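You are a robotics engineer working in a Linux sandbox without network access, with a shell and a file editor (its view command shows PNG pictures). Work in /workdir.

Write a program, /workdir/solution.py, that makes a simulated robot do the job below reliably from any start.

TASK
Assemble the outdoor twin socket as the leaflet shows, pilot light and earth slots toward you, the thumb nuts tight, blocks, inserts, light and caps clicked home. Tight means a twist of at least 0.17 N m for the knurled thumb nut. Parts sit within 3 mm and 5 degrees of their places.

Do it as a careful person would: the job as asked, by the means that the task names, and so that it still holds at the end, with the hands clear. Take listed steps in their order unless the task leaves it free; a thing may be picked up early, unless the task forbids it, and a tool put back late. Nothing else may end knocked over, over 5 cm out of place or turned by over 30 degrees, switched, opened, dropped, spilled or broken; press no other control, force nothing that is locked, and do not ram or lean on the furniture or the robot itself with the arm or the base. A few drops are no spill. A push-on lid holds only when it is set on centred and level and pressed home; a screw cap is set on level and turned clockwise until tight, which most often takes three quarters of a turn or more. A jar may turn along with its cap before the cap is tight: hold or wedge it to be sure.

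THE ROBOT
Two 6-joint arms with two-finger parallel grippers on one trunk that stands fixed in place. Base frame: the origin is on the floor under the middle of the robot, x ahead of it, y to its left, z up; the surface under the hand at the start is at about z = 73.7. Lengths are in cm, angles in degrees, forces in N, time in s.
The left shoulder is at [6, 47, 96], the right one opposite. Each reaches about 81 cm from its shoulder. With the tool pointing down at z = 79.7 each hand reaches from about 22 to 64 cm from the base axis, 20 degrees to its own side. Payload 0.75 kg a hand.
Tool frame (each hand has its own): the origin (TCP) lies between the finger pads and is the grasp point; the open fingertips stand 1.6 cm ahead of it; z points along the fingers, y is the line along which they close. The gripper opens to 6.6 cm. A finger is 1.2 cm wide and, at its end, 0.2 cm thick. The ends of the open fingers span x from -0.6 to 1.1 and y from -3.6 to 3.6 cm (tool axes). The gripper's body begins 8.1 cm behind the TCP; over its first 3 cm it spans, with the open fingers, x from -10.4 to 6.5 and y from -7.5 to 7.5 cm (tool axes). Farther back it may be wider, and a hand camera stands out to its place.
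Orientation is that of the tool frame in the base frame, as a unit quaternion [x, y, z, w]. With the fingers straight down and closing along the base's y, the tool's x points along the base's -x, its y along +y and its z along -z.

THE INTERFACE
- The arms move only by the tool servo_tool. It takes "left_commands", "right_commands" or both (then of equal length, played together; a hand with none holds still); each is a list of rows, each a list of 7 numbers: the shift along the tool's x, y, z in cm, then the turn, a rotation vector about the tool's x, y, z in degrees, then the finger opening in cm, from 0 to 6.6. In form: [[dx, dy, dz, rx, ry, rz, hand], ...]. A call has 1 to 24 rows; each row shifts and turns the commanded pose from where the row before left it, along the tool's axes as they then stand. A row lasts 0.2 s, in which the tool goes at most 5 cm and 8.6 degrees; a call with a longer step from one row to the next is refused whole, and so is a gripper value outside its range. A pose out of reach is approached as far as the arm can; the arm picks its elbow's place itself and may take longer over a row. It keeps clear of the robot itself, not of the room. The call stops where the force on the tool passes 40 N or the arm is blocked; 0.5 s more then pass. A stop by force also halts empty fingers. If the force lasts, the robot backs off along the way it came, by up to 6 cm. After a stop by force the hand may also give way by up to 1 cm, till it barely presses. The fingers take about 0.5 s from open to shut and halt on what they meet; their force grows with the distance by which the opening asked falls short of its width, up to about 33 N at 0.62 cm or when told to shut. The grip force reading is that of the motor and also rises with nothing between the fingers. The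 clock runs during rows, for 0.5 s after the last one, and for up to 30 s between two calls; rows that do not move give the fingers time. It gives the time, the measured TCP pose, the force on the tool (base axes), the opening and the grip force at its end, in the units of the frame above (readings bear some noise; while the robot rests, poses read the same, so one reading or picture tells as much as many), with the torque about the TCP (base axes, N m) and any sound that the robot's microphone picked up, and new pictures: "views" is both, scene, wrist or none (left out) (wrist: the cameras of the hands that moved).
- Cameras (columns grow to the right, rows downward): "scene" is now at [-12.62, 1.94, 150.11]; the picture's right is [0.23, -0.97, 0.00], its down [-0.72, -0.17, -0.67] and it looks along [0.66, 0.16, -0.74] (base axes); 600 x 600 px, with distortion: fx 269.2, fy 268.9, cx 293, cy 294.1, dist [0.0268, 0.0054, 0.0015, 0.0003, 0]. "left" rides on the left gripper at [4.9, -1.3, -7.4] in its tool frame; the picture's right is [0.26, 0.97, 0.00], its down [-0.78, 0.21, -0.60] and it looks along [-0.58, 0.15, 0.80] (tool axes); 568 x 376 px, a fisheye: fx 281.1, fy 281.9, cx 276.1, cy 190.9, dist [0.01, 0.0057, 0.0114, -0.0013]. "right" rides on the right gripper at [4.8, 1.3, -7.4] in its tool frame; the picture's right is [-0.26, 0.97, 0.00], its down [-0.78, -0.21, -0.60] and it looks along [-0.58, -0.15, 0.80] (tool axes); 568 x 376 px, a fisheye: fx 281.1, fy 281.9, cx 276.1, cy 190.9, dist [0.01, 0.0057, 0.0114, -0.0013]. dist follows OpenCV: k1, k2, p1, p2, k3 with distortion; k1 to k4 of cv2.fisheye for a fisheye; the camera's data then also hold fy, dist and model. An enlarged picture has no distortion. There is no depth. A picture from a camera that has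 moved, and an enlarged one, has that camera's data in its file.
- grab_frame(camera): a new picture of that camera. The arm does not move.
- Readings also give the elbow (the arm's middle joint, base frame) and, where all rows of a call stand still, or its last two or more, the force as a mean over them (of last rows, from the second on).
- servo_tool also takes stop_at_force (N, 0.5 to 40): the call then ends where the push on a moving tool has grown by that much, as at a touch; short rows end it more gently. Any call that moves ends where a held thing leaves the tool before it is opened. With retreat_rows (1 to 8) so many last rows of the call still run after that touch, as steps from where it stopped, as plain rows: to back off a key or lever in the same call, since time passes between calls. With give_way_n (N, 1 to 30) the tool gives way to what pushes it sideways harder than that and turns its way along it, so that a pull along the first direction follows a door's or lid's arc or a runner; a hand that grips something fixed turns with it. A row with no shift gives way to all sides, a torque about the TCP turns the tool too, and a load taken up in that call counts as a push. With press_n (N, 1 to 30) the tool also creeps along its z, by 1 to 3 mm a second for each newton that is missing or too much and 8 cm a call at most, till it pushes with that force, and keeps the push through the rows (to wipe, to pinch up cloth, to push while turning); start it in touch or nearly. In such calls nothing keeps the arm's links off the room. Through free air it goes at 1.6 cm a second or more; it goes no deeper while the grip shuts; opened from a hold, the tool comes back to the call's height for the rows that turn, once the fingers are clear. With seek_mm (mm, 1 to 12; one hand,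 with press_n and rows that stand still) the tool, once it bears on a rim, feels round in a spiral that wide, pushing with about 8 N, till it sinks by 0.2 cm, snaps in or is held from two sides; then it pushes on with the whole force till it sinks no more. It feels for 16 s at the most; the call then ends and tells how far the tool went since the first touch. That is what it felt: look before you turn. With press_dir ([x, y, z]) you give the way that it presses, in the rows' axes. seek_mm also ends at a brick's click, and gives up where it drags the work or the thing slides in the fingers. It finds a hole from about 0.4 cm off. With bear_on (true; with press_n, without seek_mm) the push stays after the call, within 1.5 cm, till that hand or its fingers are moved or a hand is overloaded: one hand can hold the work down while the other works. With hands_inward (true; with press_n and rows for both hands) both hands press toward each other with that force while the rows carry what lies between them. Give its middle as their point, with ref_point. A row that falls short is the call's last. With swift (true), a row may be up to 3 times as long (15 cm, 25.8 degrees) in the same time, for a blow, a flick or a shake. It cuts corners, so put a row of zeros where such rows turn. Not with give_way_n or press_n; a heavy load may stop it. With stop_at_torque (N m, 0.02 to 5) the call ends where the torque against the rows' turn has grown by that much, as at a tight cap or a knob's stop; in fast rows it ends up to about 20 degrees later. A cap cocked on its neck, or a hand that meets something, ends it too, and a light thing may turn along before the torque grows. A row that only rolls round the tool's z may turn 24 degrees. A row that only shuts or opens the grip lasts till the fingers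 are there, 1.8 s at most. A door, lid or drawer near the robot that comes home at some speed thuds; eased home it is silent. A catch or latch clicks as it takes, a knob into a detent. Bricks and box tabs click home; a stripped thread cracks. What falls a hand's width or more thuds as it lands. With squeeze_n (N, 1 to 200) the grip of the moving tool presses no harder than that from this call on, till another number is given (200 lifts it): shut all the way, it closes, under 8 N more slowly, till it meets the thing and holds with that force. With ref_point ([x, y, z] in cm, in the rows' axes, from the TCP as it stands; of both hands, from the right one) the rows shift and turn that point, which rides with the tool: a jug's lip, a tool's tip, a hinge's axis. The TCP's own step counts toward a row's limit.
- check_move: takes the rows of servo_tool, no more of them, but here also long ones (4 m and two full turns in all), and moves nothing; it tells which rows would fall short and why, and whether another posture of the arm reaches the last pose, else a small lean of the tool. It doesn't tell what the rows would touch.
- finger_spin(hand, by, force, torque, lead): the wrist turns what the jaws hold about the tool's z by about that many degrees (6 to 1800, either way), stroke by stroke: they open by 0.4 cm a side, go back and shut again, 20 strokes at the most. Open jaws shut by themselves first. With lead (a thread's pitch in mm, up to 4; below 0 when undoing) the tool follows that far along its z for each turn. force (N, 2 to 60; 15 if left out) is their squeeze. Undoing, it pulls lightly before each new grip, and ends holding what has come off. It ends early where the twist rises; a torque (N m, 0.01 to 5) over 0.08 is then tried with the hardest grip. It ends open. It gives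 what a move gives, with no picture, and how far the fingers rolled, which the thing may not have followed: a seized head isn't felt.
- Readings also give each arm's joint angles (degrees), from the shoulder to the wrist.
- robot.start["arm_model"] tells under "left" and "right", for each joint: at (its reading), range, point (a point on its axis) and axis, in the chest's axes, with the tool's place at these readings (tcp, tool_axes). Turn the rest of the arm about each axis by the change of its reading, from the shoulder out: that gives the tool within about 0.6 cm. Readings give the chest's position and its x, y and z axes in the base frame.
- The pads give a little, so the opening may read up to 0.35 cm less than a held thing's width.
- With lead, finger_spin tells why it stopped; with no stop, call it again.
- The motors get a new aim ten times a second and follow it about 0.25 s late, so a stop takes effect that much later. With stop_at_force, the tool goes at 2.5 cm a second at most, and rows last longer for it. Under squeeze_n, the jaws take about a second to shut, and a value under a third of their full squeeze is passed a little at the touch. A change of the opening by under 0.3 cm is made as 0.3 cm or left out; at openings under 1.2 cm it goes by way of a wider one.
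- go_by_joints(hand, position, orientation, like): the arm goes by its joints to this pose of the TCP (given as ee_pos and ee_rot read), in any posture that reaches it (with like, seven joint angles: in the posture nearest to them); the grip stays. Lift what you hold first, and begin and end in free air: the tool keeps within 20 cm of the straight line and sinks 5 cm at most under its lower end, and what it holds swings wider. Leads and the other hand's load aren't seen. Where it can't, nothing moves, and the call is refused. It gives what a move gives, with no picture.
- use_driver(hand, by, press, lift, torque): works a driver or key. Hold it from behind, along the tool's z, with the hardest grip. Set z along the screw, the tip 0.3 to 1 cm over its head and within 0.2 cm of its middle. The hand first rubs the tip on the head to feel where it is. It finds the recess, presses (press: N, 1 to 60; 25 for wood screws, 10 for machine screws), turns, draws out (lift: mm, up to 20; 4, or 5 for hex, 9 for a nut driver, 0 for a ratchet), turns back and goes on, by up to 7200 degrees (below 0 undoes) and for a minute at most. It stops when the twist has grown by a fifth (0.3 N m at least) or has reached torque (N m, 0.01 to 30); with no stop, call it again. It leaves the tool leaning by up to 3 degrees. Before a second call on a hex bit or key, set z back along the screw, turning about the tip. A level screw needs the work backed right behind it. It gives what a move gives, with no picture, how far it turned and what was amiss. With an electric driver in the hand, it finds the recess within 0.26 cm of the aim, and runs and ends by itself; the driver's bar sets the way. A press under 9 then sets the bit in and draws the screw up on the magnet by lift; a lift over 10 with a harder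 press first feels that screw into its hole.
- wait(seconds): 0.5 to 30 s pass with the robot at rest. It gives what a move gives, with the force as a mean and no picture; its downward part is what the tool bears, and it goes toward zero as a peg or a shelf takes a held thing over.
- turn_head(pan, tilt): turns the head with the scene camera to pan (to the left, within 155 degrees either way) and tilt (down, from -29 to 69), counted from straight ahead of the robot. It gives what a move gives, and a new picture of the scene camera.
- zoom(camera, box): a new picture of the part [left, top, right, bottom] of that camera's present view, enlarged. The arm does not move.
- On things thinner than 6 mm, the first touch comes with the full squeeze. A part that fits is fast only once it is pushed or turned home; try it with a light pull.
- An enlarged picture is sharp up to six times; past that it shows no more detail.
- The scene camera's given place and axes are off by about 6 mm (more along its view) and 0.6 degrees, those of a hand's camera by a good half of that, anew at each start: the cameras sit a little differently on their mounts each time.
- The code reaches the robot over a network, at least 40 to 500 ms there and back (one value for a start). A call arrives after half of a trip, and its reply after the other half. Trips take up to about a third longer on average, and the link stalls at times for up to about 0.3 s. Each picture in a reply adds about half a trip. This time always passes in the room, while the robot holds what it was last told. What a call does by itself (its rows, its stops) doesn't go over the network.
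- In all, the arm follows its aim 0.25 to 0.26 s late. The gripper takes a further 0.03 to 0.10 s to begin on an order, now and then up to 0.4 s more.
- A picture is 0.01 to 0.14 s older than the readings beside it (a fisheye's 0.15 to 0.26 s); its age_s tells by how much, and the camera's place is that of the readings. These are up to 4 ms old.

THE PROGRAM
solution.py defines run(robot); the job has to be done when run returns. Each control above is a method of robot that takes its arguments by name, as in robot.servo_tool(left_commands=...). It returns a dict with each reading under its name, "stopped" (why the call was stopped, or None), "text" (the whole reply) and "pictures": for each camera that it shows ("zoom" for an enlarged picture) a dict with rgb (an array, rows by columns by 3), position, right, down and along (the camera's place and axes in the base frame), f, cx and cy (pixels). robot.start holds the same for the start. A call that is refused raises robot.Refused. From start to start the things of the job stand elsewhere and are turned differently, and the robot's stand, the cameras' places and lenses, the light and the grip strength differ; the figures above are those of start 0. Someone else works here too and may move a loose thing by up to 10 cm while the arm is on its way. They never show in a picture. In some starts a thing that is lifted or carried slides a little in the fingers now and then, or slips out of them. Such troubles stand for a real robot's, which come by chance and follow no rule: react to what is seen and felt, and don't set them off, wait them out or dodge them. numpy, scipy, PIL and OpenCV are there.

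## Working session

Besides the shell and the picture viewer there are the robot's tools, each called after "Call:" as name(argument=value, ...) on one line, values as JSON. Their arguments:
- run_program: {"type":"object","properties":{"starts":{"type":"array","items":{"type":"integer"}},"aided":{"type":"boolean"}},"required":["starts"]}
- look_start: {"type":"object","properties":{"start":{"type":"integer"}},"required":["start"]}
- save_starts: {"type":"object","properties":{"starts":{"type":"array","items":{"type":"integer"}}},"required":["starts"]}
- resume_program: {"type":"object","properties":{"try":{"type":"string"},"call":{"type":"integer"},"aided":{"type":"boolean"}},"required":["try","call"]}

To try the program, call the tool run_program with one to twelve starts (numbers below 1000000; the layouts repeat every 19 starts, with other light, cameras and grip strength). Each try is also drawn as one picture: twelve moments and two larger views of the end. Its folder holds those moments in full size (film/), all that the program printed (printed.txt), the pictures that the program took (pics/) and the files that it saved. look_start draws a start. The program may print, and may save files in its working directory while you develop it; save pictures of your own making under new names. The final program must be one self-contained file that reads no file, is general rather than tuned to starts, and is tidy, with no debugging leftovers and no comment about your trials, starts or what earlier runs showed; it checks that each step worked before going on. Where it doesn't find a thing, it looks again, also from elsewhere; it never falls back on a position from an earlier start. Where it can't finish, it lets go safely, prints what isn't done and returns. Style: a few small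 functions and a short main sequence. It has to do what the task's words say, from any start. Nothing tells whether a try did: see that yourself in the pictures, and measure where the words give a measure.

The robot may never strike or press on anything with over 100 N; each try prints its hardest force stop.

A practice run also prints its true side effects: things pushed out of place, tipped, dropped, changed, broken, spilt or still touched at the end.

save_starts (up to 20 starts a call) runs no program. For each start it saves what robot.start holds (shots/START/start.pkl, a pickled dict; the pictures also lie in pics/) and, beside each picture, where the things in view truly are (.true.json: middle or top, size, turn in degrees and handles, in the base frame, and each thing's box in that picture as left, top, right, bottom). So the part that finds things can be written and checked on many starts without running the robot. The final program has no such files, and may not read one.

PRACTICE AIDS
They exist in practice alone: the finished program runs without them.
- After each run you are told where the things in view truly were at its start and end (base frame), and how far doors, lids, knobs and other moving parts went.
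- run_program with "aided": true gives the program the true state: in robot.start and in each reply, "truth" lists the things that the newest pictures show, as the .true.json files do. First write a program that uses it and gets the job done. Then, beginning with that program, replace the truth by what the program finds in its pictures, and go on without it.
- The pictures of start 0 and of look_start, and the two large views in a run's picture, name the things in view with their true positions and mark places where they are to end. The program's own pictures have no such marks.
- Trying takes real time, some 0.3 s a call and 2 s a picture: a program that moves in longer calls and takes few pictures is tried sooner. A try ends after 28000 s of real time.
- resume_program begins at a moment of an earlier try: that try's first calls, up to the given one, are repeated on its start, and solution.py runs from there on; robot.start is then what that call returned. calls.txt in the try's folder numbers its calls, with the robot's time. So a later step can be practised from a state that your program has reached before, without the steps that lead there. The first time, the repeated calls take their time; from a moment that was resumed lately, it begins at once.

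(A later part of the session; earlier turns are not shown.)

```bash
cd /workdir; cat src/i_act.py src/j_nut.py
```

```text
# ---------------------------------------------------------------- handling

def settle(arm, tool, point, within):
    """Brings the tool to a pose until this point of it is near enough to its place."""
    for k, slack in enumerate((1, 1, 1.2, 1.4, 1.6, 2, 2)):
        miss = (carry(arm.pose, [point]) - carry(tool, [point]))[0]
        log('      settle', miss, arm.joints - arm.joints_at(tool))  # DEV
        if norm(miss / within) < slack:
            return
        if k and norm(miss) > 1 and miss[2] > 0:
            break
        arm.slide(tool, trust=TRUST * (slack < 1.5))
    raise Blocked('the hand does not get there')


def bear_down(arm, point, force):
    """Commands that make this point of the tool push with that force."""
    slope = (adjoint(shift(-point)) @ forward(arm.side, arm.joints + arm.offsets)[1])[:3]
    torques = np.degrees(force @ arm.pose[:3, :3] @ slope)
    return arm.joints + torques / STIFFNESS + FRICTION * np.clip(torques / 50, -1, 1)


def press(arm, box, point, most):
    """Presses ever harder, leaning toward the middle of the box, until something clicks."""
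    way, newtons = box[:3, :3] @ unit(-Z - .04 * X * carry(inv(box) @ arm.pose, [point])[0]), 6
    while newtons < 1.5 * most:
        arm.play([bear_down(arm, point, newtons * way)] * 4, .3)
        log('   push', newtons, carry(arm.pose, [point])[0], arm.force, arm.width)  # DEV
        if arm.clicked or norm(arm.force) > most:
            break
        newtons += 5 if norm(arm.force) < 27 else 2.5
    arm.play([bear_down(arm, point, 2 * way)] * 2, .3)
    log('   eased', carry(arm.pose, [point])[0], arm.force, arm.torque)  # DEV


def reach_for(bench, part, plan):
    """Brings the open fingers round a part, with a last look at it on the way."""
    arm, kind = plan.arm, part.kind
    arm.tried.append(part.pose @ plan.tool)
    bench.use(arm)
    arm.opening = min(plan.span + PLAY, OPEN)
    travel(arm, bench.relief(), arm.joints_at(above(part.pose @ plan.tool, 3.5)))
    view = bench.explained(arm.look(part.middle, kind.field), part)
    fit = view.locate(kind.shape, part.pose, leeway(kind, part.pose, (.35, .35, .2, .5, .5, 3)), 600)
    snap('pick', view, [(kind.shape, fit.pose)], fit.match, fit.count, untwist(inv(part.pose) @ fit.pose))  # DEV
    if fit.count > 30:
        if fit.match < .45:
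            raise Setback('it is not where it was')
        part.pose = fit.pose
    settle(arm, above(part.pose @ plan.tool, 1.6), TIP, (.3, .3, .6))
    settle(arm, part.pose @ plan.tool, TIP, (.25, .25, .2))


class Hold:
    """A part in a hand, from the moment that the fingers close on it."""

    def __init__(self, bench, part, plan):
        arm, straight = plan.arm, part.kind.grasps[plan.index]
        self.bench, self.arm, self.part, self.origin, self.width = bench, arm, part, part.pose, part.kind.widths[plan.index]
        off = untwist(shift(-TIP) @ inv(part.pose @ straight) @ arm.pose @ shift(TIP)) * (1, 0, 1, 0, 1, 0)
        self.first_grasp = self.grasp = straight @ shift(TIP) @ twist(off) @ shift(-TIP)
        bench.hold, self.spots = self, []      # where the hand has tried to put it down
        arm.grip(0)
        log('gripped', arm.width, 'of', self.width, 'force', arm.reply[arm.side + '_grip_force'], 'off', off)  # DEV
        if self.has_it():
            arm.slide(above(part.pose @ plan.tool, 2.5))
        self.check()

    def has_it(self):
        return abs(self.arm.width - self.width + .1) < min(.5, .4 * self.width)

    def check(self, at_box=False):
        """Makes sure that the part is in the fingers, and sees how it sits there."""
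        arm, kind = self.arm, self.part.kind
        if not self.has_it():
            raise Setback('it is not in the fingers')
        view = arm.look(middle_of(kind, arm.pose @ inv(self.grasp)), max(kind.field - .5, 6.5 * at_box))
        tool, play = view.covers[0][1], np.array((.12, .05, .12, 1.2, 2.5, 1.2))
        view.covers[1:] = [(BOX, self.bench.box, .15)]
        fit, slid = (view.locate(kind.shape, tool @ inv(self.grasp), doubt(play * wider, self.grasp @ shift(TIP)), 1000)
                     for wider in (1, (4, 1, 4, 1, 4, 2) if at_box else 4))
        fit = better(fit, [slid], .12)
        snap('held', view, [(kind.shape, fit.pose)], fit.match, untwist(shift(-TIP) @ inv(tool) @ fit.pose @ self.grasp @ shift(TIP)), 'n', fit.count, 'w', arm.width, 'SLID' * (fit is slid))  # DEV
        if len(view.visible(kind.shape, tool @ inv(self.grasp))[0]) > 35:
            if fit.match < .35:
                raise Setback('it has slipped')
            self.grasp = inv(fit.pose) @ tool
        if at_box:
            view.covers[1:] = [(kind.shape, tool @ inv(self.grasp), .1)]
            self.bench.sight_box(arm, view)
        self.part.pose = arm.pose @ inv(self.grasp)

    def costs_at(self, poses):
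        return hold_costs(self.arm, self.bench.relief(self.part), above(poses @ self.grasp, .3), np.array([self.width - .3]))

    def carry_over(self, pose):
        load = carry(inv(self.grasp), self.part.kind.points)
        travel(self.arm, self.bench.relief(self.part), self.arm.joints_at(pose @ self.grasp), load)

    def miss(self, goal):
        return (self.arm.pose @ inv(self.grasp) - goal)[:3, 3]

    def let_go(self):
        arm = self.arm
        self.part.pose = arm.pose @ inv(self.grasp)
        arm.play([arm.joints], .3)
        log('   limp', carry(arm.pose, [TIP])[0], arm.force, arm.torque)  # DEV
        arm.grip(max(self.width, arm.width) + PLAY)
        self.bench.hold = None
        arm.slide(above(arm.pose, 3.5))

    def put_down(self, pose):
        self.spots.append(pose)
        self.carry_over(shift(2 * Z) @ pose)
        self.check()
        settle(self.arm, shift(.7 * Z) @ pose @ self.grasp, TIP, (.5, .5, .4))
        self.arm.slide(shift(-.25 * Z) @ pose @ self.grasp, .2, trust=0)
        log('put', self.miss(pose))  # DEV
        if self.miss(pose)[2] > .6:
            raise Blocked('something lies in the way')
        self.let_go()

    def aim(self, pose):
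        """Joint angles that give the part this place and heading, with waist and elbow left as they stand."""
        arm, used, kept = self.arm, [1, 3, 4, 5], [0, 1, 2, 5]
        slope = adjoint(self.grasp) @ forward(arm.side, arm.joints + arm.offsets)[1]
        joints = arm.joints.copy()
        joints[used] += np.linalg.solve(slope[np.ix_(kept, used)], untwist(self.grasp @ inv(arm.pose) @ pose)[kept])
        return joints

    def hover(self, mouth):
        self.check(at_box=True)
        settle(self.arm, mouth @ shift(.7 * Z) @ self.grasp, inv(self.grasp)[:3, 3], (.2, .2, .35))

    def peck(self, mouth):
        """Lowers the part by the shoulder alone, and lifts it again unless it has sunk in."""
        dip = .6 * np.eye(6)[1]
        self.arm.move(self.aim(mouth) + np.outer((-.4, .3, 1), dip), .5, TRUST * (FRICTION < .2))
        log('   peck', self.miss(mouth), untwist(inv(mouth) @ self.arm.pose @ inv(self.grasp))[3:], self.arm.force)  # DEV
        if self.miss(mouth)[2] < -.25:
            self.check(at_box=True)
            feet = carry(inv(mouth) @ self.part.pose, self.part.kind.points * (1, 1, 0))
            log('   seen', untwist(inv(mouth) @ self.part.pose), feet[:, 2].max())  # DEV
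            if feet[:, 2].max() < -.2:
                return True
        self.arm.move([self.aim(mouth) - dip], .5)
        return False

    def insert(self, goal, entry):
        """Finds the seat by touch and lowers the part into it."""
        mouth = goal @ shift(entry * Z)
        self.carry_over(shift(2 * Z) @ mouth)
        for _ in range(6):
            self.hover(mouth)
            if angle(self.grasp[:3, 2], self.first_grasp[:3, 2]) > 8 and np.isinf(self.costs_at(goal[None])[0]):
                raise Setback('it has turned in the fingers')
            if any(self.peck(mouth) for _ in range(4)):
                return self.arm.slide(shift(-.3 * Z) @ goal @ self.grasp, .1, trust=0)
        raise Setback('it does not go in')


# ---------------------------------------------------------------- the thumb nuts

TIGHT = .22      # N m: the twist that is asked for, and the wrist's own friction


def swing(arm, tools, pace, torque):
    """Carries the hand through these poses; tells whether the twist against it grew by that torque."""
    try:
        arm.play(arm.lead(arm.joints_at(tools)), pace, stop_at_torque=torque)
    except Setback as why:
        if 'torque' not in str(why):
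            raise
        return True
    return False


def start_nut(hold, goal, entry):
    """Sets a nut on its stud and gives it the first turn."""
    arm, mouth = hold.arm, goal @ shift(entry * Z)
    hold.carry_over(shift(2 * Z) @ mouth)
    for k in range(24):
        if k % 4 == 0:
            hold.hover(mouth)
        dip = .6 * np.eye(6)[1]
        arm.move(hold.aim(mouth) + np.outer((-.4, .3, 1), dip), .5, TRUST * (FRICTION < .2))
        log('   peck', hold.miss(mouth), arm.force)  # DEV
        hold.check(at_box=True)
        off = untwist(inv(mouth) @ hold.part.pose)
        log('   seen', off, tlog('nut'))  # DEV
        if norm(off[:2]) < .13 and off[2] < 0:
            break
        arm.move([hold.aim(mouth) - dip], .5)
    else:
        raise Setback('it does not go on')
    length = stroke_lengths(arm, goal @ HEADINGS @ hold.grasp, hold.costs_at(goal @ HEADINGS))[0]
    arc = turn(Z, -np.arange(0, 15 * length + 1, 10))
    swing(arm, shift((off[2] - .3) * Z) @ mouth @ arc @ hold.grasp, .9, .2)
    log('first stroke', len(arc) * 10, untwist(inv(goal) @ arm.pose @ inv(hold.grasp)), arm.force, arm.torque)  # DEV


def longest_stroke(bench, part, goal):
    """The arm that can circle farthest round a nut, and its tool poses in clockwise order."""
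    relief, grasps = bench.relief(part), NUT.grasps[:len(NUT.grasps) // 12]
    tools = (goal @ HEADINGS)[:, None] @ grasps
    costs = np.array([hold_costs(arm, relief, tools, np.array([3.])) for arm in bench.arms])
    lengths = np.array([stroke_lengths(arm, tools, cost) for arm, cost in zip(bench.arms, costs)])
    best = which, first, index = np.unravel_index((lengths - costs / 2).argmax(), costs.shape)
    if lengths[best] < 2:
        raise Setback('the fingers do not get at it')
    return bench.arms[which], goal @ turn(Z, 15 * (first - np.arange(lengths[best] + 1))) @ grasps[index]


def wring(arm, tools):
    """Turns a seated nut on in small steps until the fingers slip; gives the greatest twist that was felt."""
    twists = []
    for tool in tools:
        arm.play(arm.lead([arm.joints_at(tool)]), .5)
        twists.append(arm.torque[2])
    log('  wring', np.array(twists), arm.width)  # DEV
    return max(twists)


def tighten(bench, part, step):
    """Turns a nut stroke by stroke, with the hand circling round the stud, until it is tight."""
    arm, arc = longest_stroke(bench, part, step.goal)
    log('arc', arm.side, len(arc) * 15 - 15, 'tilt', angle(arc[0][:3, 2], -Z), arm.joints_at(arc[[0, -1]]).round().ravel())  # DEV
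    bench.use(arm)
    arm.opening, seated = 4., False
    travel(arm, bench.relief(), arm.joints_at(above(arc[0], 2.5)))
    for _ in range(4 + 200 // (len(arc) - 1)):
        off = bench.inspect(arm, part, step)
        log('  truth', tlog('nut'))  # DEV
        if off is None:
            raise Setback('it is not on its stud')
        tools = above(arc, max(off[2], -.1))
        settle(arm, tools[0], TIP, (.3, .3, .25))
        arm.grip(0)
        tight = seated and wring(arm, tools[1:6]) > TIGHT and off[2] < .25
        seated = not seated and (swing(arm, above(tools[1:], -.05), 1.3, .13) or arm.torque[2] > .17)
        log('  stroke', seated, tight, untwist(inv(step.goal) @ arm.pose @ inv(tools[0]) @ step.goal), arm.force, arm.torque, arm.width)  # DEV
        back = above(tools[norm(tools - arm.pose, axis=(1, 2)).argmin()::-1], .8)
        arm.grip(4.)
        if tight:
            return arm.slide(above(back[0], 2.5))
        arm.move(arm.joints_at(np.r_[back, tools[:1]]), 1.3)
    raise Setback('it does not get tight')
```

```bash
cd /workdir; cat src/h_bench.py
```

```text
# ---------------------------------------------------------------- the bench

KIT = {PANEL: 1, GASKET: 1, **dict.fromkeys(BLOCKS.values(), 1), NUT: 4, CAP: 2, INSERT: 2, LIGHT: 1, GROMMET: 2}
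AHEAD = (48, 0, 75)      # the middle of what the hands reach, in the base frame
NOOKS = [(11, -5, 0), (11, 6, 0)]      # what the box hides from the head
EVERYWHERE = [None, *NOOKS, *((x, y, 0) for y in (-16, -29, -42, -3, 10, 23, 36) for x in (-14, -1, 12))]


class Part:
    def __init__(self, kind, pose):
        self.kind, self.pose = kind, pose
        self.fitted = self.clicked = self.dropped = False

    @property
    def middle(self):
        return middle_of(self.kind, self.pose)

    @property
    def foot(self):
        return foot_of(self.kind, self.pose)

    @property
    def at_box(self):
        return (abs(self.middle[:2]) < (5.4, 9)).all()


class Bench:
    """The robot and what it knows of the things before it."""

    def __init__(self, robot):
        self.robot, self.parts, self.refuted, self.hold, self.box = robot, [], [], None, np.eye(4)
        self.arms = [Arm(robot, side) for side in ('left', 'right')]
        self.gazes = itertools.cycle([(0, 52), (20, 48), (-20, 48), (0, 40)])
        self.head = self.jig = self.leaflet = None

    def head_view(self, point, radius):
        picture = enlarge(self.robot, 'scene', carry(inv(self.head) @ self.jig, [point])[0], radius)
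        return View(picture, inv(self.jig) @ picture_pose(picture))

    def find_jig(self):
        """Tries the box at each large blue patch, and then fits the whole jig and the leaflet."""
        for arm in self.arms:
            arm.move([arm.rest])
        pan, tilt = next(self.gazes)
        self.head, self.jig = picture_pose(self.robot.turn_head(pan=pan, tilt=tilt)['pictures']['scene']), shift(AHEAD)
        view = self.head_view((0, 0, 0), 52)
        _, _, sizes, middles = cv2.connectedComponentsWithStats(view.likeness(PANEL.colour).astype(np.uint8))
        guesses = view.on_plane(middles[np.argsort(-sizes[:, 4])[1:5]], 3) - 3 * Z
        fits = [self.head_view(at + 3 * Z, 16).locate(BOX, shift(at), doubt([1.5, 1.5, 1.5, .6, .6, 7]), 4000) for at in guesses]
        box = max(fits, key=lambda fit: fit.score)
        if box.match < .55:
            raise Setback('the box is not to be seen')
        self.jig = self.jig @ view.locate(BOX_ON_JIG, box.pose, 9 * inv(box.info) + doubt([.1] * 6)).pose
        self.leaflet = find_leaflet(self.head_view((20, -10, 0), 36))
        level = shift(self.jig[:3, 3]) @ turn(Z, untwist(self.jig)[5])
        for arm in self.arms:
            arm.base = inv(level)
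        log('jig', untwist(self.jig), box.match, 'leaflet', untwist(self.leaflet))  # DEV

    def things(self, *but):
        return [*((p.kind.shape, p.pose) for p in self.parts if p not in but), (BOX, self.box),
                (JIG, np.eye(4)), (BACK, np.eye(4)), (LEAFLET, self.leaflet), *((BODY, arm.base) for arm in self.arms)]

    def relief(self, but=None):
        return Relief(self.things(but))

    def explained(self, view, but=None):
        for thing in self.things(but):
            view.explain(*thing)
        return view

    def missing(self, kind):
        return KIT[kind] - sum(part.kind is kind for part in self.parts)

    def loose(self, kind=None):
        return [part for part in self.parts if not part.fitted and kind in (None, part.kind)]

    def collect(self, views, places, radius):
        """Adds the missing parts that these views show round these places."""
        sights = [(min(views, key=lambda v: abs(v.project([at]) / v.size - .5).max()), at, radius) for at in np.array(places, float)]
        for kind in filter(self.missing, KIT):
            for fit in spot(kind, sights, self.missing(kind) + 2, 3):
                part = Part(kind, fit.pose)
                apart = all(shape.distance(carry(inv(pose), [part.middle]))[0] > .2 for shape, pose in self.things())
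                doubts = sum(other.kind is kind and same_place(kind, other.pose, part.pose) for other in self.refuted)
                if self.missing(kind) and apart and fit.score > (.15 if kind.colour[2] else .28) + .05 * doubts ** 2:
                    self.parts.append(part)
                    log('found', kind.name, part.middle, 'tilt %d score %.2f' % (angle(fit.pose[:3, 2], Z), fit.score))  # DEV
                    for view in views:
                        view.explain(kind.shape, fit.pose)

    def survey(self):
        """Looks for the missing parts from the head."""
        self.use(None)
        view = self.head_view((0, 0, 0), 52)
        view.covers = [(part.kind.shape, part.pose, 0) for part in self.parts]
        self.jig = self.jig @ view.locate(BOX_ON_JIG, np.eye(4), doubt([.5, .5, .02, .02, .02, 1])).pose
        views = [self.explained(self.head_view((x, y, 0), 19)) for x in (-9, 11) for y in (-34, -12, 10, 30)]
        self.collect(views, [(x, y, 0) for x in (-14, 0, 14) for y in range(-41, 40, 14)], 7.5)

    def peer(self, place):
        """Looks for the missing parts round a place with a hand's camera."""
        places = np.array([(*place[:2], z) for z in levels(*place + ring(3, n=4))])
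        for _, view in itertools.islice(self.close_ups(places[-1], 21, 12), 1):
            self.collect([self.explained(view)], places, 8.)
            snap('peer', view, [(p.kind.shape, p.pose) for p in self.loose()], place)  # DEV

    def search(self, kinds, places):
        """Looks at these places in turn (None: from the head) while a part of these kinds is missing."""
        for place in places:
            if any(map(self.missing, kinds)):
                self.survey() if place is None else self.peer(place)

    def lose(self, part):
        """Looks for a part that is not where it should be, first round that place."""
        self.parts.remove(part)
        self.search([part.kind], [part.middle])
        self.refuted.append(part)
        self.search([part.kind], EVERYWHERE)

    def seems_gone(self, part):
        self.use(None)
        view = self.head_view(part.middle, 15)
        view.covers = [(shape, pose, .1) for shape, pose in self.things(part) if shape is not JIG]
        fit = view.locate(part.kind.shape, part.pose, leeway(part.kind, part.pose, (.5, .5, .1, .5, .5, 3)), 600)
        return fit.count > 40 and weigh(view, part.kind, fit).score < .1

    def take_stock(self):
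        """Checks from the head that the loose parts lie where they did, and looks for those that do not."""
        for part in [part for part in self.loose() if not part.at_box and (part.dropped or self.seems_gone(part))]:
            log('GONE', part.kind.name, part.middle, part.dropped)  # DEV
            self.lose(part)

    def confirm(self, part):
        if part.dropped or not self.examine(part):
            self.lose(part)
            raise Setback('it is not where it was')

    def nearest(self, kind, goal):
        if not self.loose(kind):
            self.refuted.clear()
            self.search([kind], EVERYWHERE)
        if not self.loose(kind):
            raise Setback('it is not to be seen')
        return min(self.loose(kind), key=lambda part: norm(part.middle - goal[:3, 3]))

    def use(self, arm):
        """Sends the other arm out of the way."""
        for other in self.arms:
            if other is not arm and not other.resting:
                travel(other, self.relief(), other.rest)

    def tip(self, change):
        """Takes note that the box has tipped onto one of its stops, or off it again."""
        change = change if angle((change @ self.box)[:3, 2], Z) > 2.5 else inv(self.box)
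        self.box = change @ self.box
        for part in self.parts:
            if part.at_box or part.fitted:
                part.pose = change @ part.pose
        raise Setback('the box has tipped')

    def sight_box(self, arm, view, drift=1.):
        """Calibrates the arm on the box and what is fitted to it, if this view shows them well."""
        shape, play = Shape(BOX.step).add(BOX, self.box), doubt(drift * np.array([.06, .06, .04, 0, 0, .2]))
        for part in self.parts:
            if part.fitted:
                shape.add(part.kind.shape, part.pose)
        fit = view.locate(shape, np.eye(4), view.cov + 4 * play + doubt([.05] * 3 + [.25] * 3, view.pose))
        shoved = view.locate(shape, np.eye(4), view.cov + doubt([.6, .6, .4, 2, 4, 2]), 3000)
        if drift and shoved.count > 150 and shoved.match > max(fit.match + .1, .55):
            log('SHOVED', fit.match, shoved.match, untwist(shoved.pose))  # DEV
            if angle(shoved.pose[:3, 2], Z) > 3:
                self.tip(shoved.pose)
            fit, play = shoved, doubt([.6, .6, .05, 0, 0, 2])
        snap('box', view, [(shape, fit.pose)], fit.match, fit.count, untwist(fit.pose))  # DEV
        if fit.match > .4 and fit.count > 30:
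            for each in self.arms:
                each.cov[:6, :6] += play
            arm.learn(view, fit, view.joints, .4 * drift)
            change = arm.camera_at(view.joints)[0] @ inv(view.pose)
            for other in self.arms:
                if fit is shoved and other is not arm:
                    other.base = change @ other.base
            view.pose, view.covers = change @ view.pose, [(shape, change @ pose, grow) for shape, pose, grow in view.covers]

    def calibrate(self, arm):
        """Shows the box and its own fingers to the hand's camera, in postures as unlike as can be."""
        self.use(arm)
        relief = self.relief()
        tools, costs, _ = viewpoints(arm, relief, 6 * Z, 20)
        postures = arm.joints_at(tools[costs < costs.min() + 3])
        chosen = [postures[postures[:, 5].argmin()]]
        for _ in range(5):
            chosen.append(postures[norm((postures[:, None] - chosen) * (0, 0, 0, 1, 1, .4), axis=2).min(1).argmax()])
        for k, joints in enumerate(sorted(chosen, key=lambda q: q[5])):
            arm.opening = OPEN if k % 2 else 3.
            travel(arm, relief, joints)
            arm.grip(arm.opening)
            view = arm.look(3 * Z, 14)
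            fingers, tool = fingers_shape(round(arm.width, 2)), view.covers.pop()[1]
            fit = view.locate(fingers, tool, doubt([.05] * 6) + adjoint(arm.mount) @ arm.cov[12:, 12:] @ adjoint(arm.mount).T)
            snap('fingers', view, [(fingers, fit.pose)], fit.match, untwist(inv(tool) @ fit.pose))  # DEV
            arm.learn(view, fit, None)
            view.covers.append((fingers, fit.pose, .12))
            self.sight_box(arm, view, drift=0)
        log('calibrated', arm.side, untwist(inv(arm.base)), arm.offsets, untwist(inv(arm.given_mount) @ arm.mount))  # DEV

    def close_ups(self, point, distance, radius):
        """Yields the arm that sees this point best and its view of it, from another side each time."""
        relief = self.relief()
        options = [(arm, *viewpoints(arm, relief, point, distance)) for arm in self.arms]
        arm, tools, costs, directions = min(options, key=lambda o: np.sort(o[2])[:60].clip(0, 20).mean() + .7 * o[0].resting)
        self.use(arm)
        costs += RNG.uniform(0, .3, len(costs))
        while np.isfinite(costs.min()):
            best = np.argmin(costs + abs(arm.joints_at(tools) - arm.joints).max(1) / 200)
            costs += 32 * (directions @ directions[best] - .75).clip(0)
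            arm.opening = OPEN
            travel(arm, relief, arm.joints_at(tools[best]))
            yield arm, arm.look(point, radius)

    def examine(self, part):
        """Finds out just how a part lies, from several sides if one leaves it unclear."""
        kind, ways = part.kind, []
        for least, (_, view) in zip((.1, .18, .26), self.close_ups(part.middle, 12 + kind.radius * 1.5, kind.field)):
            self.explained(view, part)
            if ways:
                fits = [seat_fit(view, kind, way.pose) for way in ways]
                ways = [fit._replace(score=fit.score + way.score) for fit, way in zip(fits, ways)]
            else:
                known = seat_fit(view, kind, part.pose)
                ways = [known._replace(score=known.score + .02), *spot(kind, [(view, part.foot, 2.)], 1, 7)]
                best = max(ways, key=lambda way: way.score)
                ways += [seat_fit(view, kind, pose) for pose in best.pose @ kind.lookalikes if best.match < .72]
            ways.sort(key=lambda way: -way.score)
            ways = [way for k, way in enumerate(ways) if not any(same_attitude(kind, way.pose, w.pose, 20) for w in ways[:k])]
            snap('examine', view, [(kind.shape, w.pose) for w in ways[:1]], kind.name, 'tilt %d' % angle(ways[0].pose[:3, 2], Z), np.array([(w.score, w.match) for w in ways[:3]]).ravel())  # DEV
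            if ways[0].score < least:
                ways = []
                continue
            part.pose = ways[0].pose
            if len(ways) == 1 or ways[0].score > ways[1].score + .05:
                break
        return bool(ways)

    def inspect(self, arm, part, step):
        """How a part sits in its seat, as a twist from its goal; None if it is not there."""
        kind, view = part.kind, arm.look(middle_of(part.kind, step.goal), max(8, part.kind.radius + 2))
        view.covers.append((kind.shape, part.pose, .2))
        self.sight_box(arm, view)
        view.covers[1:] = [(shape, pose, -.05) for shape, pose in self.things(part)]
        guesses = [part.pose, *(shift(share * step.entry * Z) @ step.goal for share in (0, .3, .6))]
        fit = max((view.locate(kind.shape, guess, doubt([.1, .1, .2, 2, 2, 2]), 600) for guess in guesses), key=lambda f: f.proof)
        off = min(untwist(inv(step.goal) @ fit.pose @ kind.twins), key=norm)
        snap('inspect', view, [(kind.shape, fit.pose)], kind.name, fit.match, fit.count, weigh(view, kind, fit).score, off)  # DEV
        if fit.match > .45 and (part.clicked or kind is NUT or weigh(view, kind, fit).score > .21):
            part.pose, part.dropped = fit.pose, False
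            if norm(off[:2]) < .4 and norm(off[3:5]) < 9 and off[2] < step.entry:
                return off
```

```bash
cd /workdir; cat src/f_arm.py src/g_plan.py
```

```text
# ---------------------------------------------------------------- cameras and arms

FRICTION = np.array([.28, .75, .28, .05, 0, .1])      # degrees by which a sliding joint trails its command
TRUST = np.array([.7, .6, .45, .5, .35, .6])      # the share of a joint's miss that will show again in the next move
STIFFNESS = np.array([175., 350, 350, 87, 175, 48])      # N cm per degree
OPEN = 6.6


class Setback(Exception):
    """A step did not come off; the part is looked for and taken anew."""


class Blocked(Setback):
    """The hand has met something that was not known to be there."""


TROUBLE = (Setback, ValueError)      # the latter comes of a picture that nothing can be fitted to


def picture_pose(picture):
    pose = shift(picture['position'])
    pose[:3, :3] = Rotation.from_matrix(np.array([picture[k] for k in ('right', 'down', 'along')]).T).as_matrix()
    return pose


def enlarge(robot, camera, point, radius):
    """Enlarged picture of a ball round a point that is given in the camera's frame."""
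    lens = robot.start['pictures'][camera]
    off_axis = np.radians(angle(point, Z))
    middle = unit(point[:2]) * (off_axis if lens['model'] == 'fisheye' else np.tan(off_axis)) * lens['f']
    size = np.array(lens['rgb'].shape[1::-1])
    half = np.clip(lens['f'] * np.arctan(radius / norm(point)), size[0] / 12, min(size[1] / 2 - 1, lens['f'] * .7))
    middle = np.clip(middle + [lens['cx'], lens['cy']], half, size - half)
    return robot.zoom(camera=camera, box=[int(v) for v in (*(middle - half), *(middle + half))])['pictures']['zoom']


class Arm:
    """One arm, commanded in joint angles and calibrated against the jig."""

    def __init__(self, robot, side):
        self.robot, self.side, self.opening, self.clicked = robot, side, OPEN, False
        self.tried = []      # tool poses at which the fingers have closed in this step
        self.signs = np.array([-1, 1, 1, -1, 1, -1]) if side == 'left' else np.ones(6)
        self.read(robot.start)
        self.command = self.joints.copy()
        self.given_mount = self.mount = inv(forward(side, self.joints)[0]) @ picture_pose(robot.start['pictures'][side])
        self.base, self.offsets = np.eye(4), np.zeros(6)
        self.cov = np.diag(np.array([1.5, 1.5, 1.5, .1, .1, 1, 1.5, 1, 1, 3, 3, 3, .4, .4, .6, .4, .4, .4]) ** 2)
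        self.rest = joints_for(side, shift(SHOULDER[side] * [1, 1.35, 1] + [19, 0, 10]) @ DOWN)

    def read(self, reply):
        get = lambda name: np.array(reply[f'{self.side}_{name}'], float)
        joints = np.delete(get('joint angles'), 2) * self.signs
        pose, slope = forward(self.side, joints)
        miss = (get('ee_pos') - pose[:3, 3]) @ pose[:3, :3]
        self.joints = joints + slope[:3].T @ np.linalg.solve(slope[:3] @ slope[:3].T + .04 * np.eye(3), miss)
        self.width, self.reply = float(get('width')), reply
        self.force, self.torque = get('force'), get('ft_torque')
        heard = reply['text'].partition('heard')[2].partition('\n')[0]
        self.clicked = (self.clicked or 'snap' in heard or 'click' in heard) and 'pop' not in heard
        DEV.setdefault('trace', []).append((self.side, DEV['robot'] and DEV['robot'].n, getattr(self, 'command', joints).copy(), self.joints, self.force, self.torque))  # DEV

    def pose_at(self, joints):
        return self.base @ forward(self.side, joints + self.offsets)[0]

    @property
    def pose(self):
        return self.pose_at(self.joints)

    @property
    def resting(self):
        return abs(self.joints - self.rest).max() < 8

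    def joints_at(self, pose):
        return joints_for(self.side, inv(self.base) @ pose) - self.offsets

    def camera_at(self, joints):
        """The camera's pose and its twist for each unit of the calibration; with no joints, in the tool's frame."""
        if joints is None:
            return self.mount, np.c_[np.zeros((6, 12)), adjoint(self.mount)]
        tool, slope = forward(self.side, joints + self.offsets)
        tool = self.base @ tool
        return tool @ self.mount, np.c_[np.eye(6), adjoint(tool) @ slope, adjoint(tool @ self.mount)]

    def learn(self, view, fit, joints, sag=0.):
        """Takes in a sighting of the box or the fingers: a Kalman step on base, joint zeros and camera mount.

        A tilt of about `sag` degrees round the point in view is put down to the posture."""
        noise = (inv(fit.info + 1e-3 * np.eye(6)) + doubt([.02] * 3 + [.05] * 3, inv(fit.pose) @ view.pose)
                 + doubt([0, 0, 0, sag, sag, 0], inv(fit.pose) @ shift(view.point)))
        base, offsets, mount, change = self.base, self.offsets, self.mount, np.zeros(18)
        for _ in range(3):
            camera, slope = self.camera_at(joints)
            gain = self.cov @ slope.T @ inv(slope @ self.cov @ slope.T + noise)
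            change = gain @ (slope @ change - untwist(camera @ inv(view.pose) @ fit.pose))
            self.base, self.offsets, self.mount = twist(change[:6]) @ base, offsets + change[6:12], mount @ twist(change[12:])
        self.cov = self.cov - gain @ slope @ self.cov + np.diag((.05 * change) ** 2)

    def look(self, point, radius):
        picture = enlarge(self.robot, self.side, carry(inv(self.pose @ self.mount), [point])[0], radius)
        joints = joints_for(self.side, picture_pose(picture) @ inv(self.given_mount))
        pose, slope = self.camera_at(joints)
        view = View(picture, pose, [(fingers_shape(round(self.width, 1)), pose @ inv(self.mount), .12)])
        view.point, view.joints, view.cov = point, joints, slope @ self.cov @ slope.T
        return view

    def play(self, commands, pace=1., **options):
        """Sends these joint commands as rows, with more rows between them where they lie far apart."""
        rows, pose = [], forward(self.side, self.command)[0]
        for goal in commands:
            steps = 2
            while steps > 1:
                speed = forward(self.side, self.command)[1] @ (goal - self.command)
                steps = np.ceil(max(norm(speed[:3]) / 5, norm(speed[3:]) / 15, abs(goal - self.command).max() / 15) / pace + 1e-9)
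                self.command = self.command + (goal - self.command) / steps
                last, pose = pose, forward(self.side, self.command)[0]
                rows.append([*map(float, untwist(inv(last) @ pose).round(6)), float(self.opening)])
        for k in range(0, len(rows), 24):
            try:
                self.read(self.robot.servo_tool(**{f'{self.side}_commands': rows[k:k + 24], 'swift': pace > .55, **options}))
                trouble = self.reply['stopped'] or 'out of reach' * ('out of reach' in self.reply['text'])
            except self.robot.Refused as refusal:
                trouble = f'refused: {refusal}'
            if trouble:
                self.command = self.joints.copy()
                raise Setback(trouble)

    def lead(self, path):
        """Commands that pull the joints along this path against their friction."""
        last, ahead, commands = self.joints, 0, []
        for joints in path:
            moves = abs(joints - last) > FRICTION / 8
            ahead, last = np.where(moves, np.sign(joints - last) * FRICTION, ahead), np.where(moves, joints, last)
            commands.append(last + ahead)
        return commands

    def move(self, path, pace=.8, trust=TRUST):
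        """Follows a path of joint angles; where the arm comes to rest corrects the next move."""
        self.play(self.lead([*path, path[-1]]), pace)
        self.command = self.command + trust * np.clip(self.joints - path[-1], -1.2, 1.2)

    def line_to(self, pose):
        start = self.pose
        way = untwist(inv(start) @ pose)
        return self.joints_at(start @ twist(np.linspace(0 * way, way, 2 + int(norm(way[:3]) / 1.5))[1:]))

    def slide(self, pose, pace=.25, trust=TRUST):
        self.move(self.line_to(pose), pace, trust)

    def grip(self, opening, squeeze=200):
        self.opening = min(opening, OPEN)
        self.play([self.command] * 3, .5, squeeze_n=squeeze)


# ---------------------------------------------------------------- planning

PLAY = 1.      # how much wider than a part the fingers open
REGRASP = 2.5      # the cost of putting a part down and taking it anew
EASY = 6.      # the highest cost of a pose within a stroke
PLACES = np.array([(x, y, 0.) for x in range(-16, 11) for y in range(-32, 15)])
Plan = collections.namedtuple('Plan', 'arm index tool span poses costs')


class Relief:
    """Heights of all that stands on the bench, widened by several margins."""
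    CELL, CORNER, CELLS = .15, np.array([-40, -70]), np.array([560, 930])

    def __init__(self, things):
        heights = np.full(self.CELLS, TABLE, np.float32)
        for shape, pose in things:
            for corners, planes in zip(shape.corners, shape.solids):
                cells, planes = self.cells(carry(pose, corners)), planes @ inv(pose)
                patch = tuple(slice(c.min(), c.max() + 1) for c in cells)
                outside = (np.moveaxis(np.mgrid[patch], 0, -1) * self.CELL + self.CORNER) @ planes[:, :2].T + planes[:, 3]
                up = planes[:, 2] > .02
                top = (-outside[..., up] / planes[up, 2]).min(-1)
                inside = (outside + top[..., None] * planes[:, 2]).max(-1) < .03
                heights[patch] = np.maximum(heights[patch], np.where(inside, top, TABLE))
        self.maps = [heights]
        for size in (3, 5, 7, 11, 15):
            self.maps.append(cv2.dilate(self.maps[-1], cv2.getStructuringElement(cv2.MORPH_ELLIPSE, (size, size))))

    def cells(self, points):
        return tuple(np.moveaxis(np.clip((points[..., :2] - self.CORNER) / self.CELL + .5, 0, self.CELLS - 1).astype(int), -1, 0))

    def room(self, points, margins):
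        """For each margin, the least height of these points over what lies under and beside them."""
        cells = self.cells(points)
        return np.stack([(points[..., 2] - self.maps[k][cells]).min(-1) for k in margins], -1)

    def crowding(self, arm, tools, opening):
        """The cost of having the hand at these poses: infinite where it would touch something, and higher if it is blind."""
        fingers, body = hand_points(arm.side, round(min(opening, OPEN), 1))
        cost = (self.room(carry(tools, body), (2, 3, 4)) < (.5, .8, 1.3)) @ (99, 3., 1.)
        free = cost < 99
        cost[free] += (self.room(carry(tools[free], fingers), (1, 2, 3)) < (.05, .12, .12)) @ (99, 2.5, .8)
        cost[free] += 2.5 * (self.room(carry(tools[free], np.linspace(arm.mount[:3, 3], TIP, 15)[:-3]), [2])[:, 0] < 0)
        return np.where(cost < 99, cost, np.inf)


def strain(joints):
    """The cost of postures: infinite out of range, and rising toward the ends of it."""
    _, shoulder, elbow, forearm, pitch, roll = np.moveaxis(joints, -1, 0)
    spare = np.stack([68.5 - shoulder, 1.5 * (elbow - 39.3), 100 - abs(forearm), pitch - 15, 118 - pitch, 166 - abs(roll)], -1)
    return np.where(spare.min(-1) > 0, ((15 - spare).clip(0) ** 2).sum(-1) / 90 + (forearm / 45) ** 2 + (roll / 200) ** 2, np.inf)


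def above(tool, height):
    """The tool drawn back upward, in the plane of its fingers."""
    raised = tool.copy()
    raised[..., :3, 3] += height * unit(Z - tool[..., 2, 1:2] * tool[..., :3, 1])
    return raised


def hold_costs(arm, relief, tools, widths, wanted=True):
    """The cost of closing or opening the fingers at each of these tool poses."""
    cost = np.full(tools.shape[:-2], np.inf)
    fair = wanted & (tools[..., 2, 2] < -.45) & (abs(tools[..., 2, 1]) < .42)
    poses = tools[fair]
    cost[fair] = (strain(arm.joints_at(poses)) + 3 * (1 + poses[:, 2, 2]) + 4 * abs(poses[:, 2, 1])
                  + 1.5 * (1 + poses[:, 2, :3] @ arm.mount[:3, 2]))
    for width in np.unique(widths):
        some = np.isfinite(cost) & (widths == width)
        cost[some] += relief.crowding(arm, tools[some], width + PLAY)
    return cost


def askew(part, tools, widths, lift, slide, lean, yaw):
    """These grasps raised, slid along, leant sideways and turned about the fingertips, and which of them still bite."""
    tips, along = carry(tools, [TIP]), unit(np.cross(tools[:, :3, 1], Z))
    skew = twist(np.c_[0 * along, lean * along + yaw * Z])
    skew[:, :3, 3] = (tips - carry(skew, tips))[:, 0] + lift * Z + slide * along
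    pads = [[TIP + (x, 0, -.25) + a * np.outer(widths / 2 - .3, Y) for x in (-.4, .4)] for a in SIGNS]
    pads = carry(inv(part.pose) @ shift(.15 * Z) @ skew @ tools, np.array(pads)[..., None, :])[..., 0, :]
    return skew @ tools, (part.kind.shape.distance(pads) < 0).any(1).all(0)


@functools.cache
def makeshifts(kind):
    """Ways to come askew at a part, the cheapest first: cost, change of the span, lift, slide, lean and yaw."""
    ways = itertools.product((0, -.4), np.array([0, .08, .17, .3]) * kind.height, np.linspace(-.5, .5, 5) * kind.radius,
                             (0, -7, 7, -14, 14, -20, 20), (0, 7) if len(kind.grasps) > 1000 else range(-36, 37, 9))
    return sorted((2 - 12 * narrow + 3 * lift + 10 * abs(slide) / kind.radius + (lean / 9) ** 2 + abs(yaw) / 15,
                   narrow + .3 * (abs(yaw) // 9), lift, slide, lean, yaw) for narrow, lift, slide, lean, yaw in ways)


def takes(arms, relief, part):
    """For each arm and grasp: the cost of taking the part so, the tool's pose and the width that the fingers must span.

    Where the part is hard to get at, the hand may come askew and set it straight by closing."""
    straight, widths = part.pose @ part.kind.grasps, part.kind.widths
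    costs = np.array([hold_costs(arm, relief, straight, widths) for arm in arms])
    tools, spans = np.array([straight] * 2), np.array([widths] * 2)
    for extra, wider, *way in makeshifts(part.kind):
        if costs.min() < extra + 2.5:
            break
        others, bites = askew(part, straight, widths, *way)
        for k, arm in enumerate(arms):
            cost = extra + hold_costs(arm, relief, others, widths + wider, bites & ((abs(way[3]) < 10) | (widths == widths.min())))
            gain = np.isfinite(hold_costs(arm, relief, above(others, 1.2), widths + wider, cost < costs[k]))
            costs[k, gain], tools[k, gain], spans[k, gain] = cost[gain], others[gain], widths[gain] + wider
    for k, arm in enumerate(arms):
        costs[k] += sum(1.5 * (norm(tools[k] - tool, axis=(1, 2)) < 1) for tool in arm.tried)
    return costs, tools, spans


def stroke_lengths(arm, tools, costs):
    """For tool poses all round a nut: how many easy ones follow each of them clockwise before the wrist's stop."""
    roll = arm.joints_at(tools)[..., 5]
    easy = (costs < EASY) & (abs(roll - np.roll(roll, -1, 0)) < 90)
    return np.cumprod([np.roll(easy, k, 0) for k in range(1, len(costs))], 0).sum(0)


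def goal_costs(arm, relief, kind, goals):
    """The cost of each grasp at each goal: the shoulder needs room to press, and a nut room to be turned."""
    tools = goals[:, None] @ kind.grasps
    costs = hold_costs(arm, relief, tools, kind.widths)
    if kind is NUT and goals[0, 2, 3] > BOX_TOP:
        return costs + 50 / (stroke_lengths(arm, tools, costs) + 1)
    return costs + .7 * (arm.joints_at(tools)[..., 1] - 61).clip(0)


def reaches(arms):
    """How far each place on the mat is from each shoulder."""
    return np.array([norm((PLACES - carry(arm.base, [SHOULDER[arm.side]]))[:, :2], axis=1) for arm in arms])


def free_poses(relief, kind, attitudes, penalties):
    """The part in these attitudes at bare places on the mat: the best place for each row of penalties."""
    space = cv2.distanceTransform((abs(relief.maps[0]) < .1).astype(np.uint8), cv2.DIST_L2, 5) * relief.CELL
    worth, poses = np.minimum(space[relief.cells(PLACES)] - kind.radius, 3.), []
    for penalty in penalties:
        if worth.max() > .3:
            place = PLACES[np.argmax(worth - penalty - 99 * (worth <= .3))]
            worth[norm(PLACES - place, axis=1) < 5] = 0
            poses.append(laid(kind, attitudes, place))
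    return np.reshape(poses, (-1, 4, 4))


def stops_for(arms, relief, kind):
    """Poses in which a part can be put down to be taken anew, by the other arm or by the same."""
    left, right = awkward = abs(reaches(arms) - 45) / 4
    return free_poses(relief, kind, kind.stops, [*[awkward.max(0)] * 3, left / 2, right / 2, right / 2])


def plan_moves(arms, relief, part, goals):
    """The cheapest way to one of the goals, with stops on the mat where no single grasp will do.

    Gives the first arm and grasp, all poses where it may put the part (goals first) and the cost by way of each."""
    kind = part.kind
    poses, left = goals, norm((goals - part.pose)[:, :3, 3], axis=1) / 8
    first, tools, spans = takes(arms, relief, part)
    costs = [goal_costs(arm, relief, kind, goals) for arm in arms]
    onward = lambda: [(cost + left[:, None]).min(0) for cost in costs]
    if np.min(np.add(first, onward())) > np.min(first) + np.min(costs) + REGRASP:
        stops = stops_for(arms, relief, kind)
        poses, left = np.r_[goals, stops], np.r_[left, np.full(len(stops), np.inf)]
        costs = [np.r_[cost, hold_costs(arm, relief, stops[:, None] @ kind.grasps, kind.widths)] for arm, cost in zip(arms, costs)]
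        for _ in range(3):
            left = np.minimum(left, REGRASP + np.min([(cost + rest).min(1) for cost, rest in zip(costs, onward())], 0))
    total = np.add(first, onward())
    if not np.isfinite(total.min()):
        raise Setback('no grasp takes it to its place')
    which, index = np.unravel_index(total.argmin(), total.shape)
    log('plan', arms[which].side, 'cost %.1f take %.1f' % (total.min(), first[which][index]), 'w', kind.widths[index], 'tilt %d' % angle(-Z, tools[which][index][:3, 2]), 'skew', untwist(inv(part.pose @ kind.grasps[index]) @ tools[which][index])[3:].round(), arms[which].joints_at(tools[which][index]).round())  # DEV
    return Plan(arms[which], index, inv(part.pose) @ tools[which][index], spans[which][index], poses, costs[which][:, index] + left)


def viewpoints(arm, relief, point, distance):
    """Tool poses that show this point to the hand's camera, their costs and the directions of view."""
    bearing = np.degrees(np.arctan2(*(point - carry(arm.base, [SHOULDER[arm.side]])[0])[1::-1]))
    side, tilt, roll, farther = np.mgrid[-60:61:30, -15:56:10, -150:151:30, :3].reshape(4, -1)
    gaze = arm.mount[:3, :3] @ unit(np.array([0, -.15, 1]))
    tools = (shift(point) @ turn(Z, bearing + side) @ turn(Y, -tilt) @ turn(Z, roll - side) @ DOWN
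             @ shift(-arm.mount[:3, 3]) @ twist(np.outer(distance + 5 * farther, [*-gaze, 0, 0, 0])))
    directions = tools[:, :3, :3] @ gaze
    clear = relief.room(carry(tools, np.vstack(hand_points(arm.side, OPEN))), [4])[:, 0] > 2
    hidden = relief.room(point - directions[:, None] * np.arange(2, 12)[:, None], [3])[:, 0] < 0
    costs = strain(arm.joints_at(tools)) + 30 * (directions[:, 2] + .84) ** 2 + 6 * hidden + 3.5 * farther
    return tools, np.where(clear, costs, np.inf), directions


def travel(arm, relief, joints, load=np.zeros((0, 3))):
    """Goes to these joint angles, with the shoulder raised as far as the things on the way need."""
    points = np.vstack([*hand_points(arm.side, round(arm.width, 1)), load])
    path = np.linspace(arm.joints, joints, 3 + int((abs(joints - arm.joints) / (3.5, 4, 5, 8, 8, 12)).max()))
    poses = np.array([arm.pose_at(q) for q in path])
    room = relief.room(carry(poses, points), [5])[:, 0]
    lift = (2.5 - room).clip(0)
    if norm(carry(poses, points) - carry(poses[0], points), axis=2).max() < 1.5:
        lift *= 0
    lift = np.maximum(lift, np.maximum(np.r_[lift[1:], 0], np.r_[0, lift[:-1]]))
    lift = np.minimum(np.maximum.accumulate(lift), np.maximum.accumulate(lift[::-1])[::-1])
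    poses[:, 2, 3] += lift
    if lift[0] > .5:
        arm.slide(poses[0], .35)
    arm.move(arm.joints_at(poses[1:]))
    if lift[-1] > 0:
        arm.slide(arm.pose_at(joints))
```

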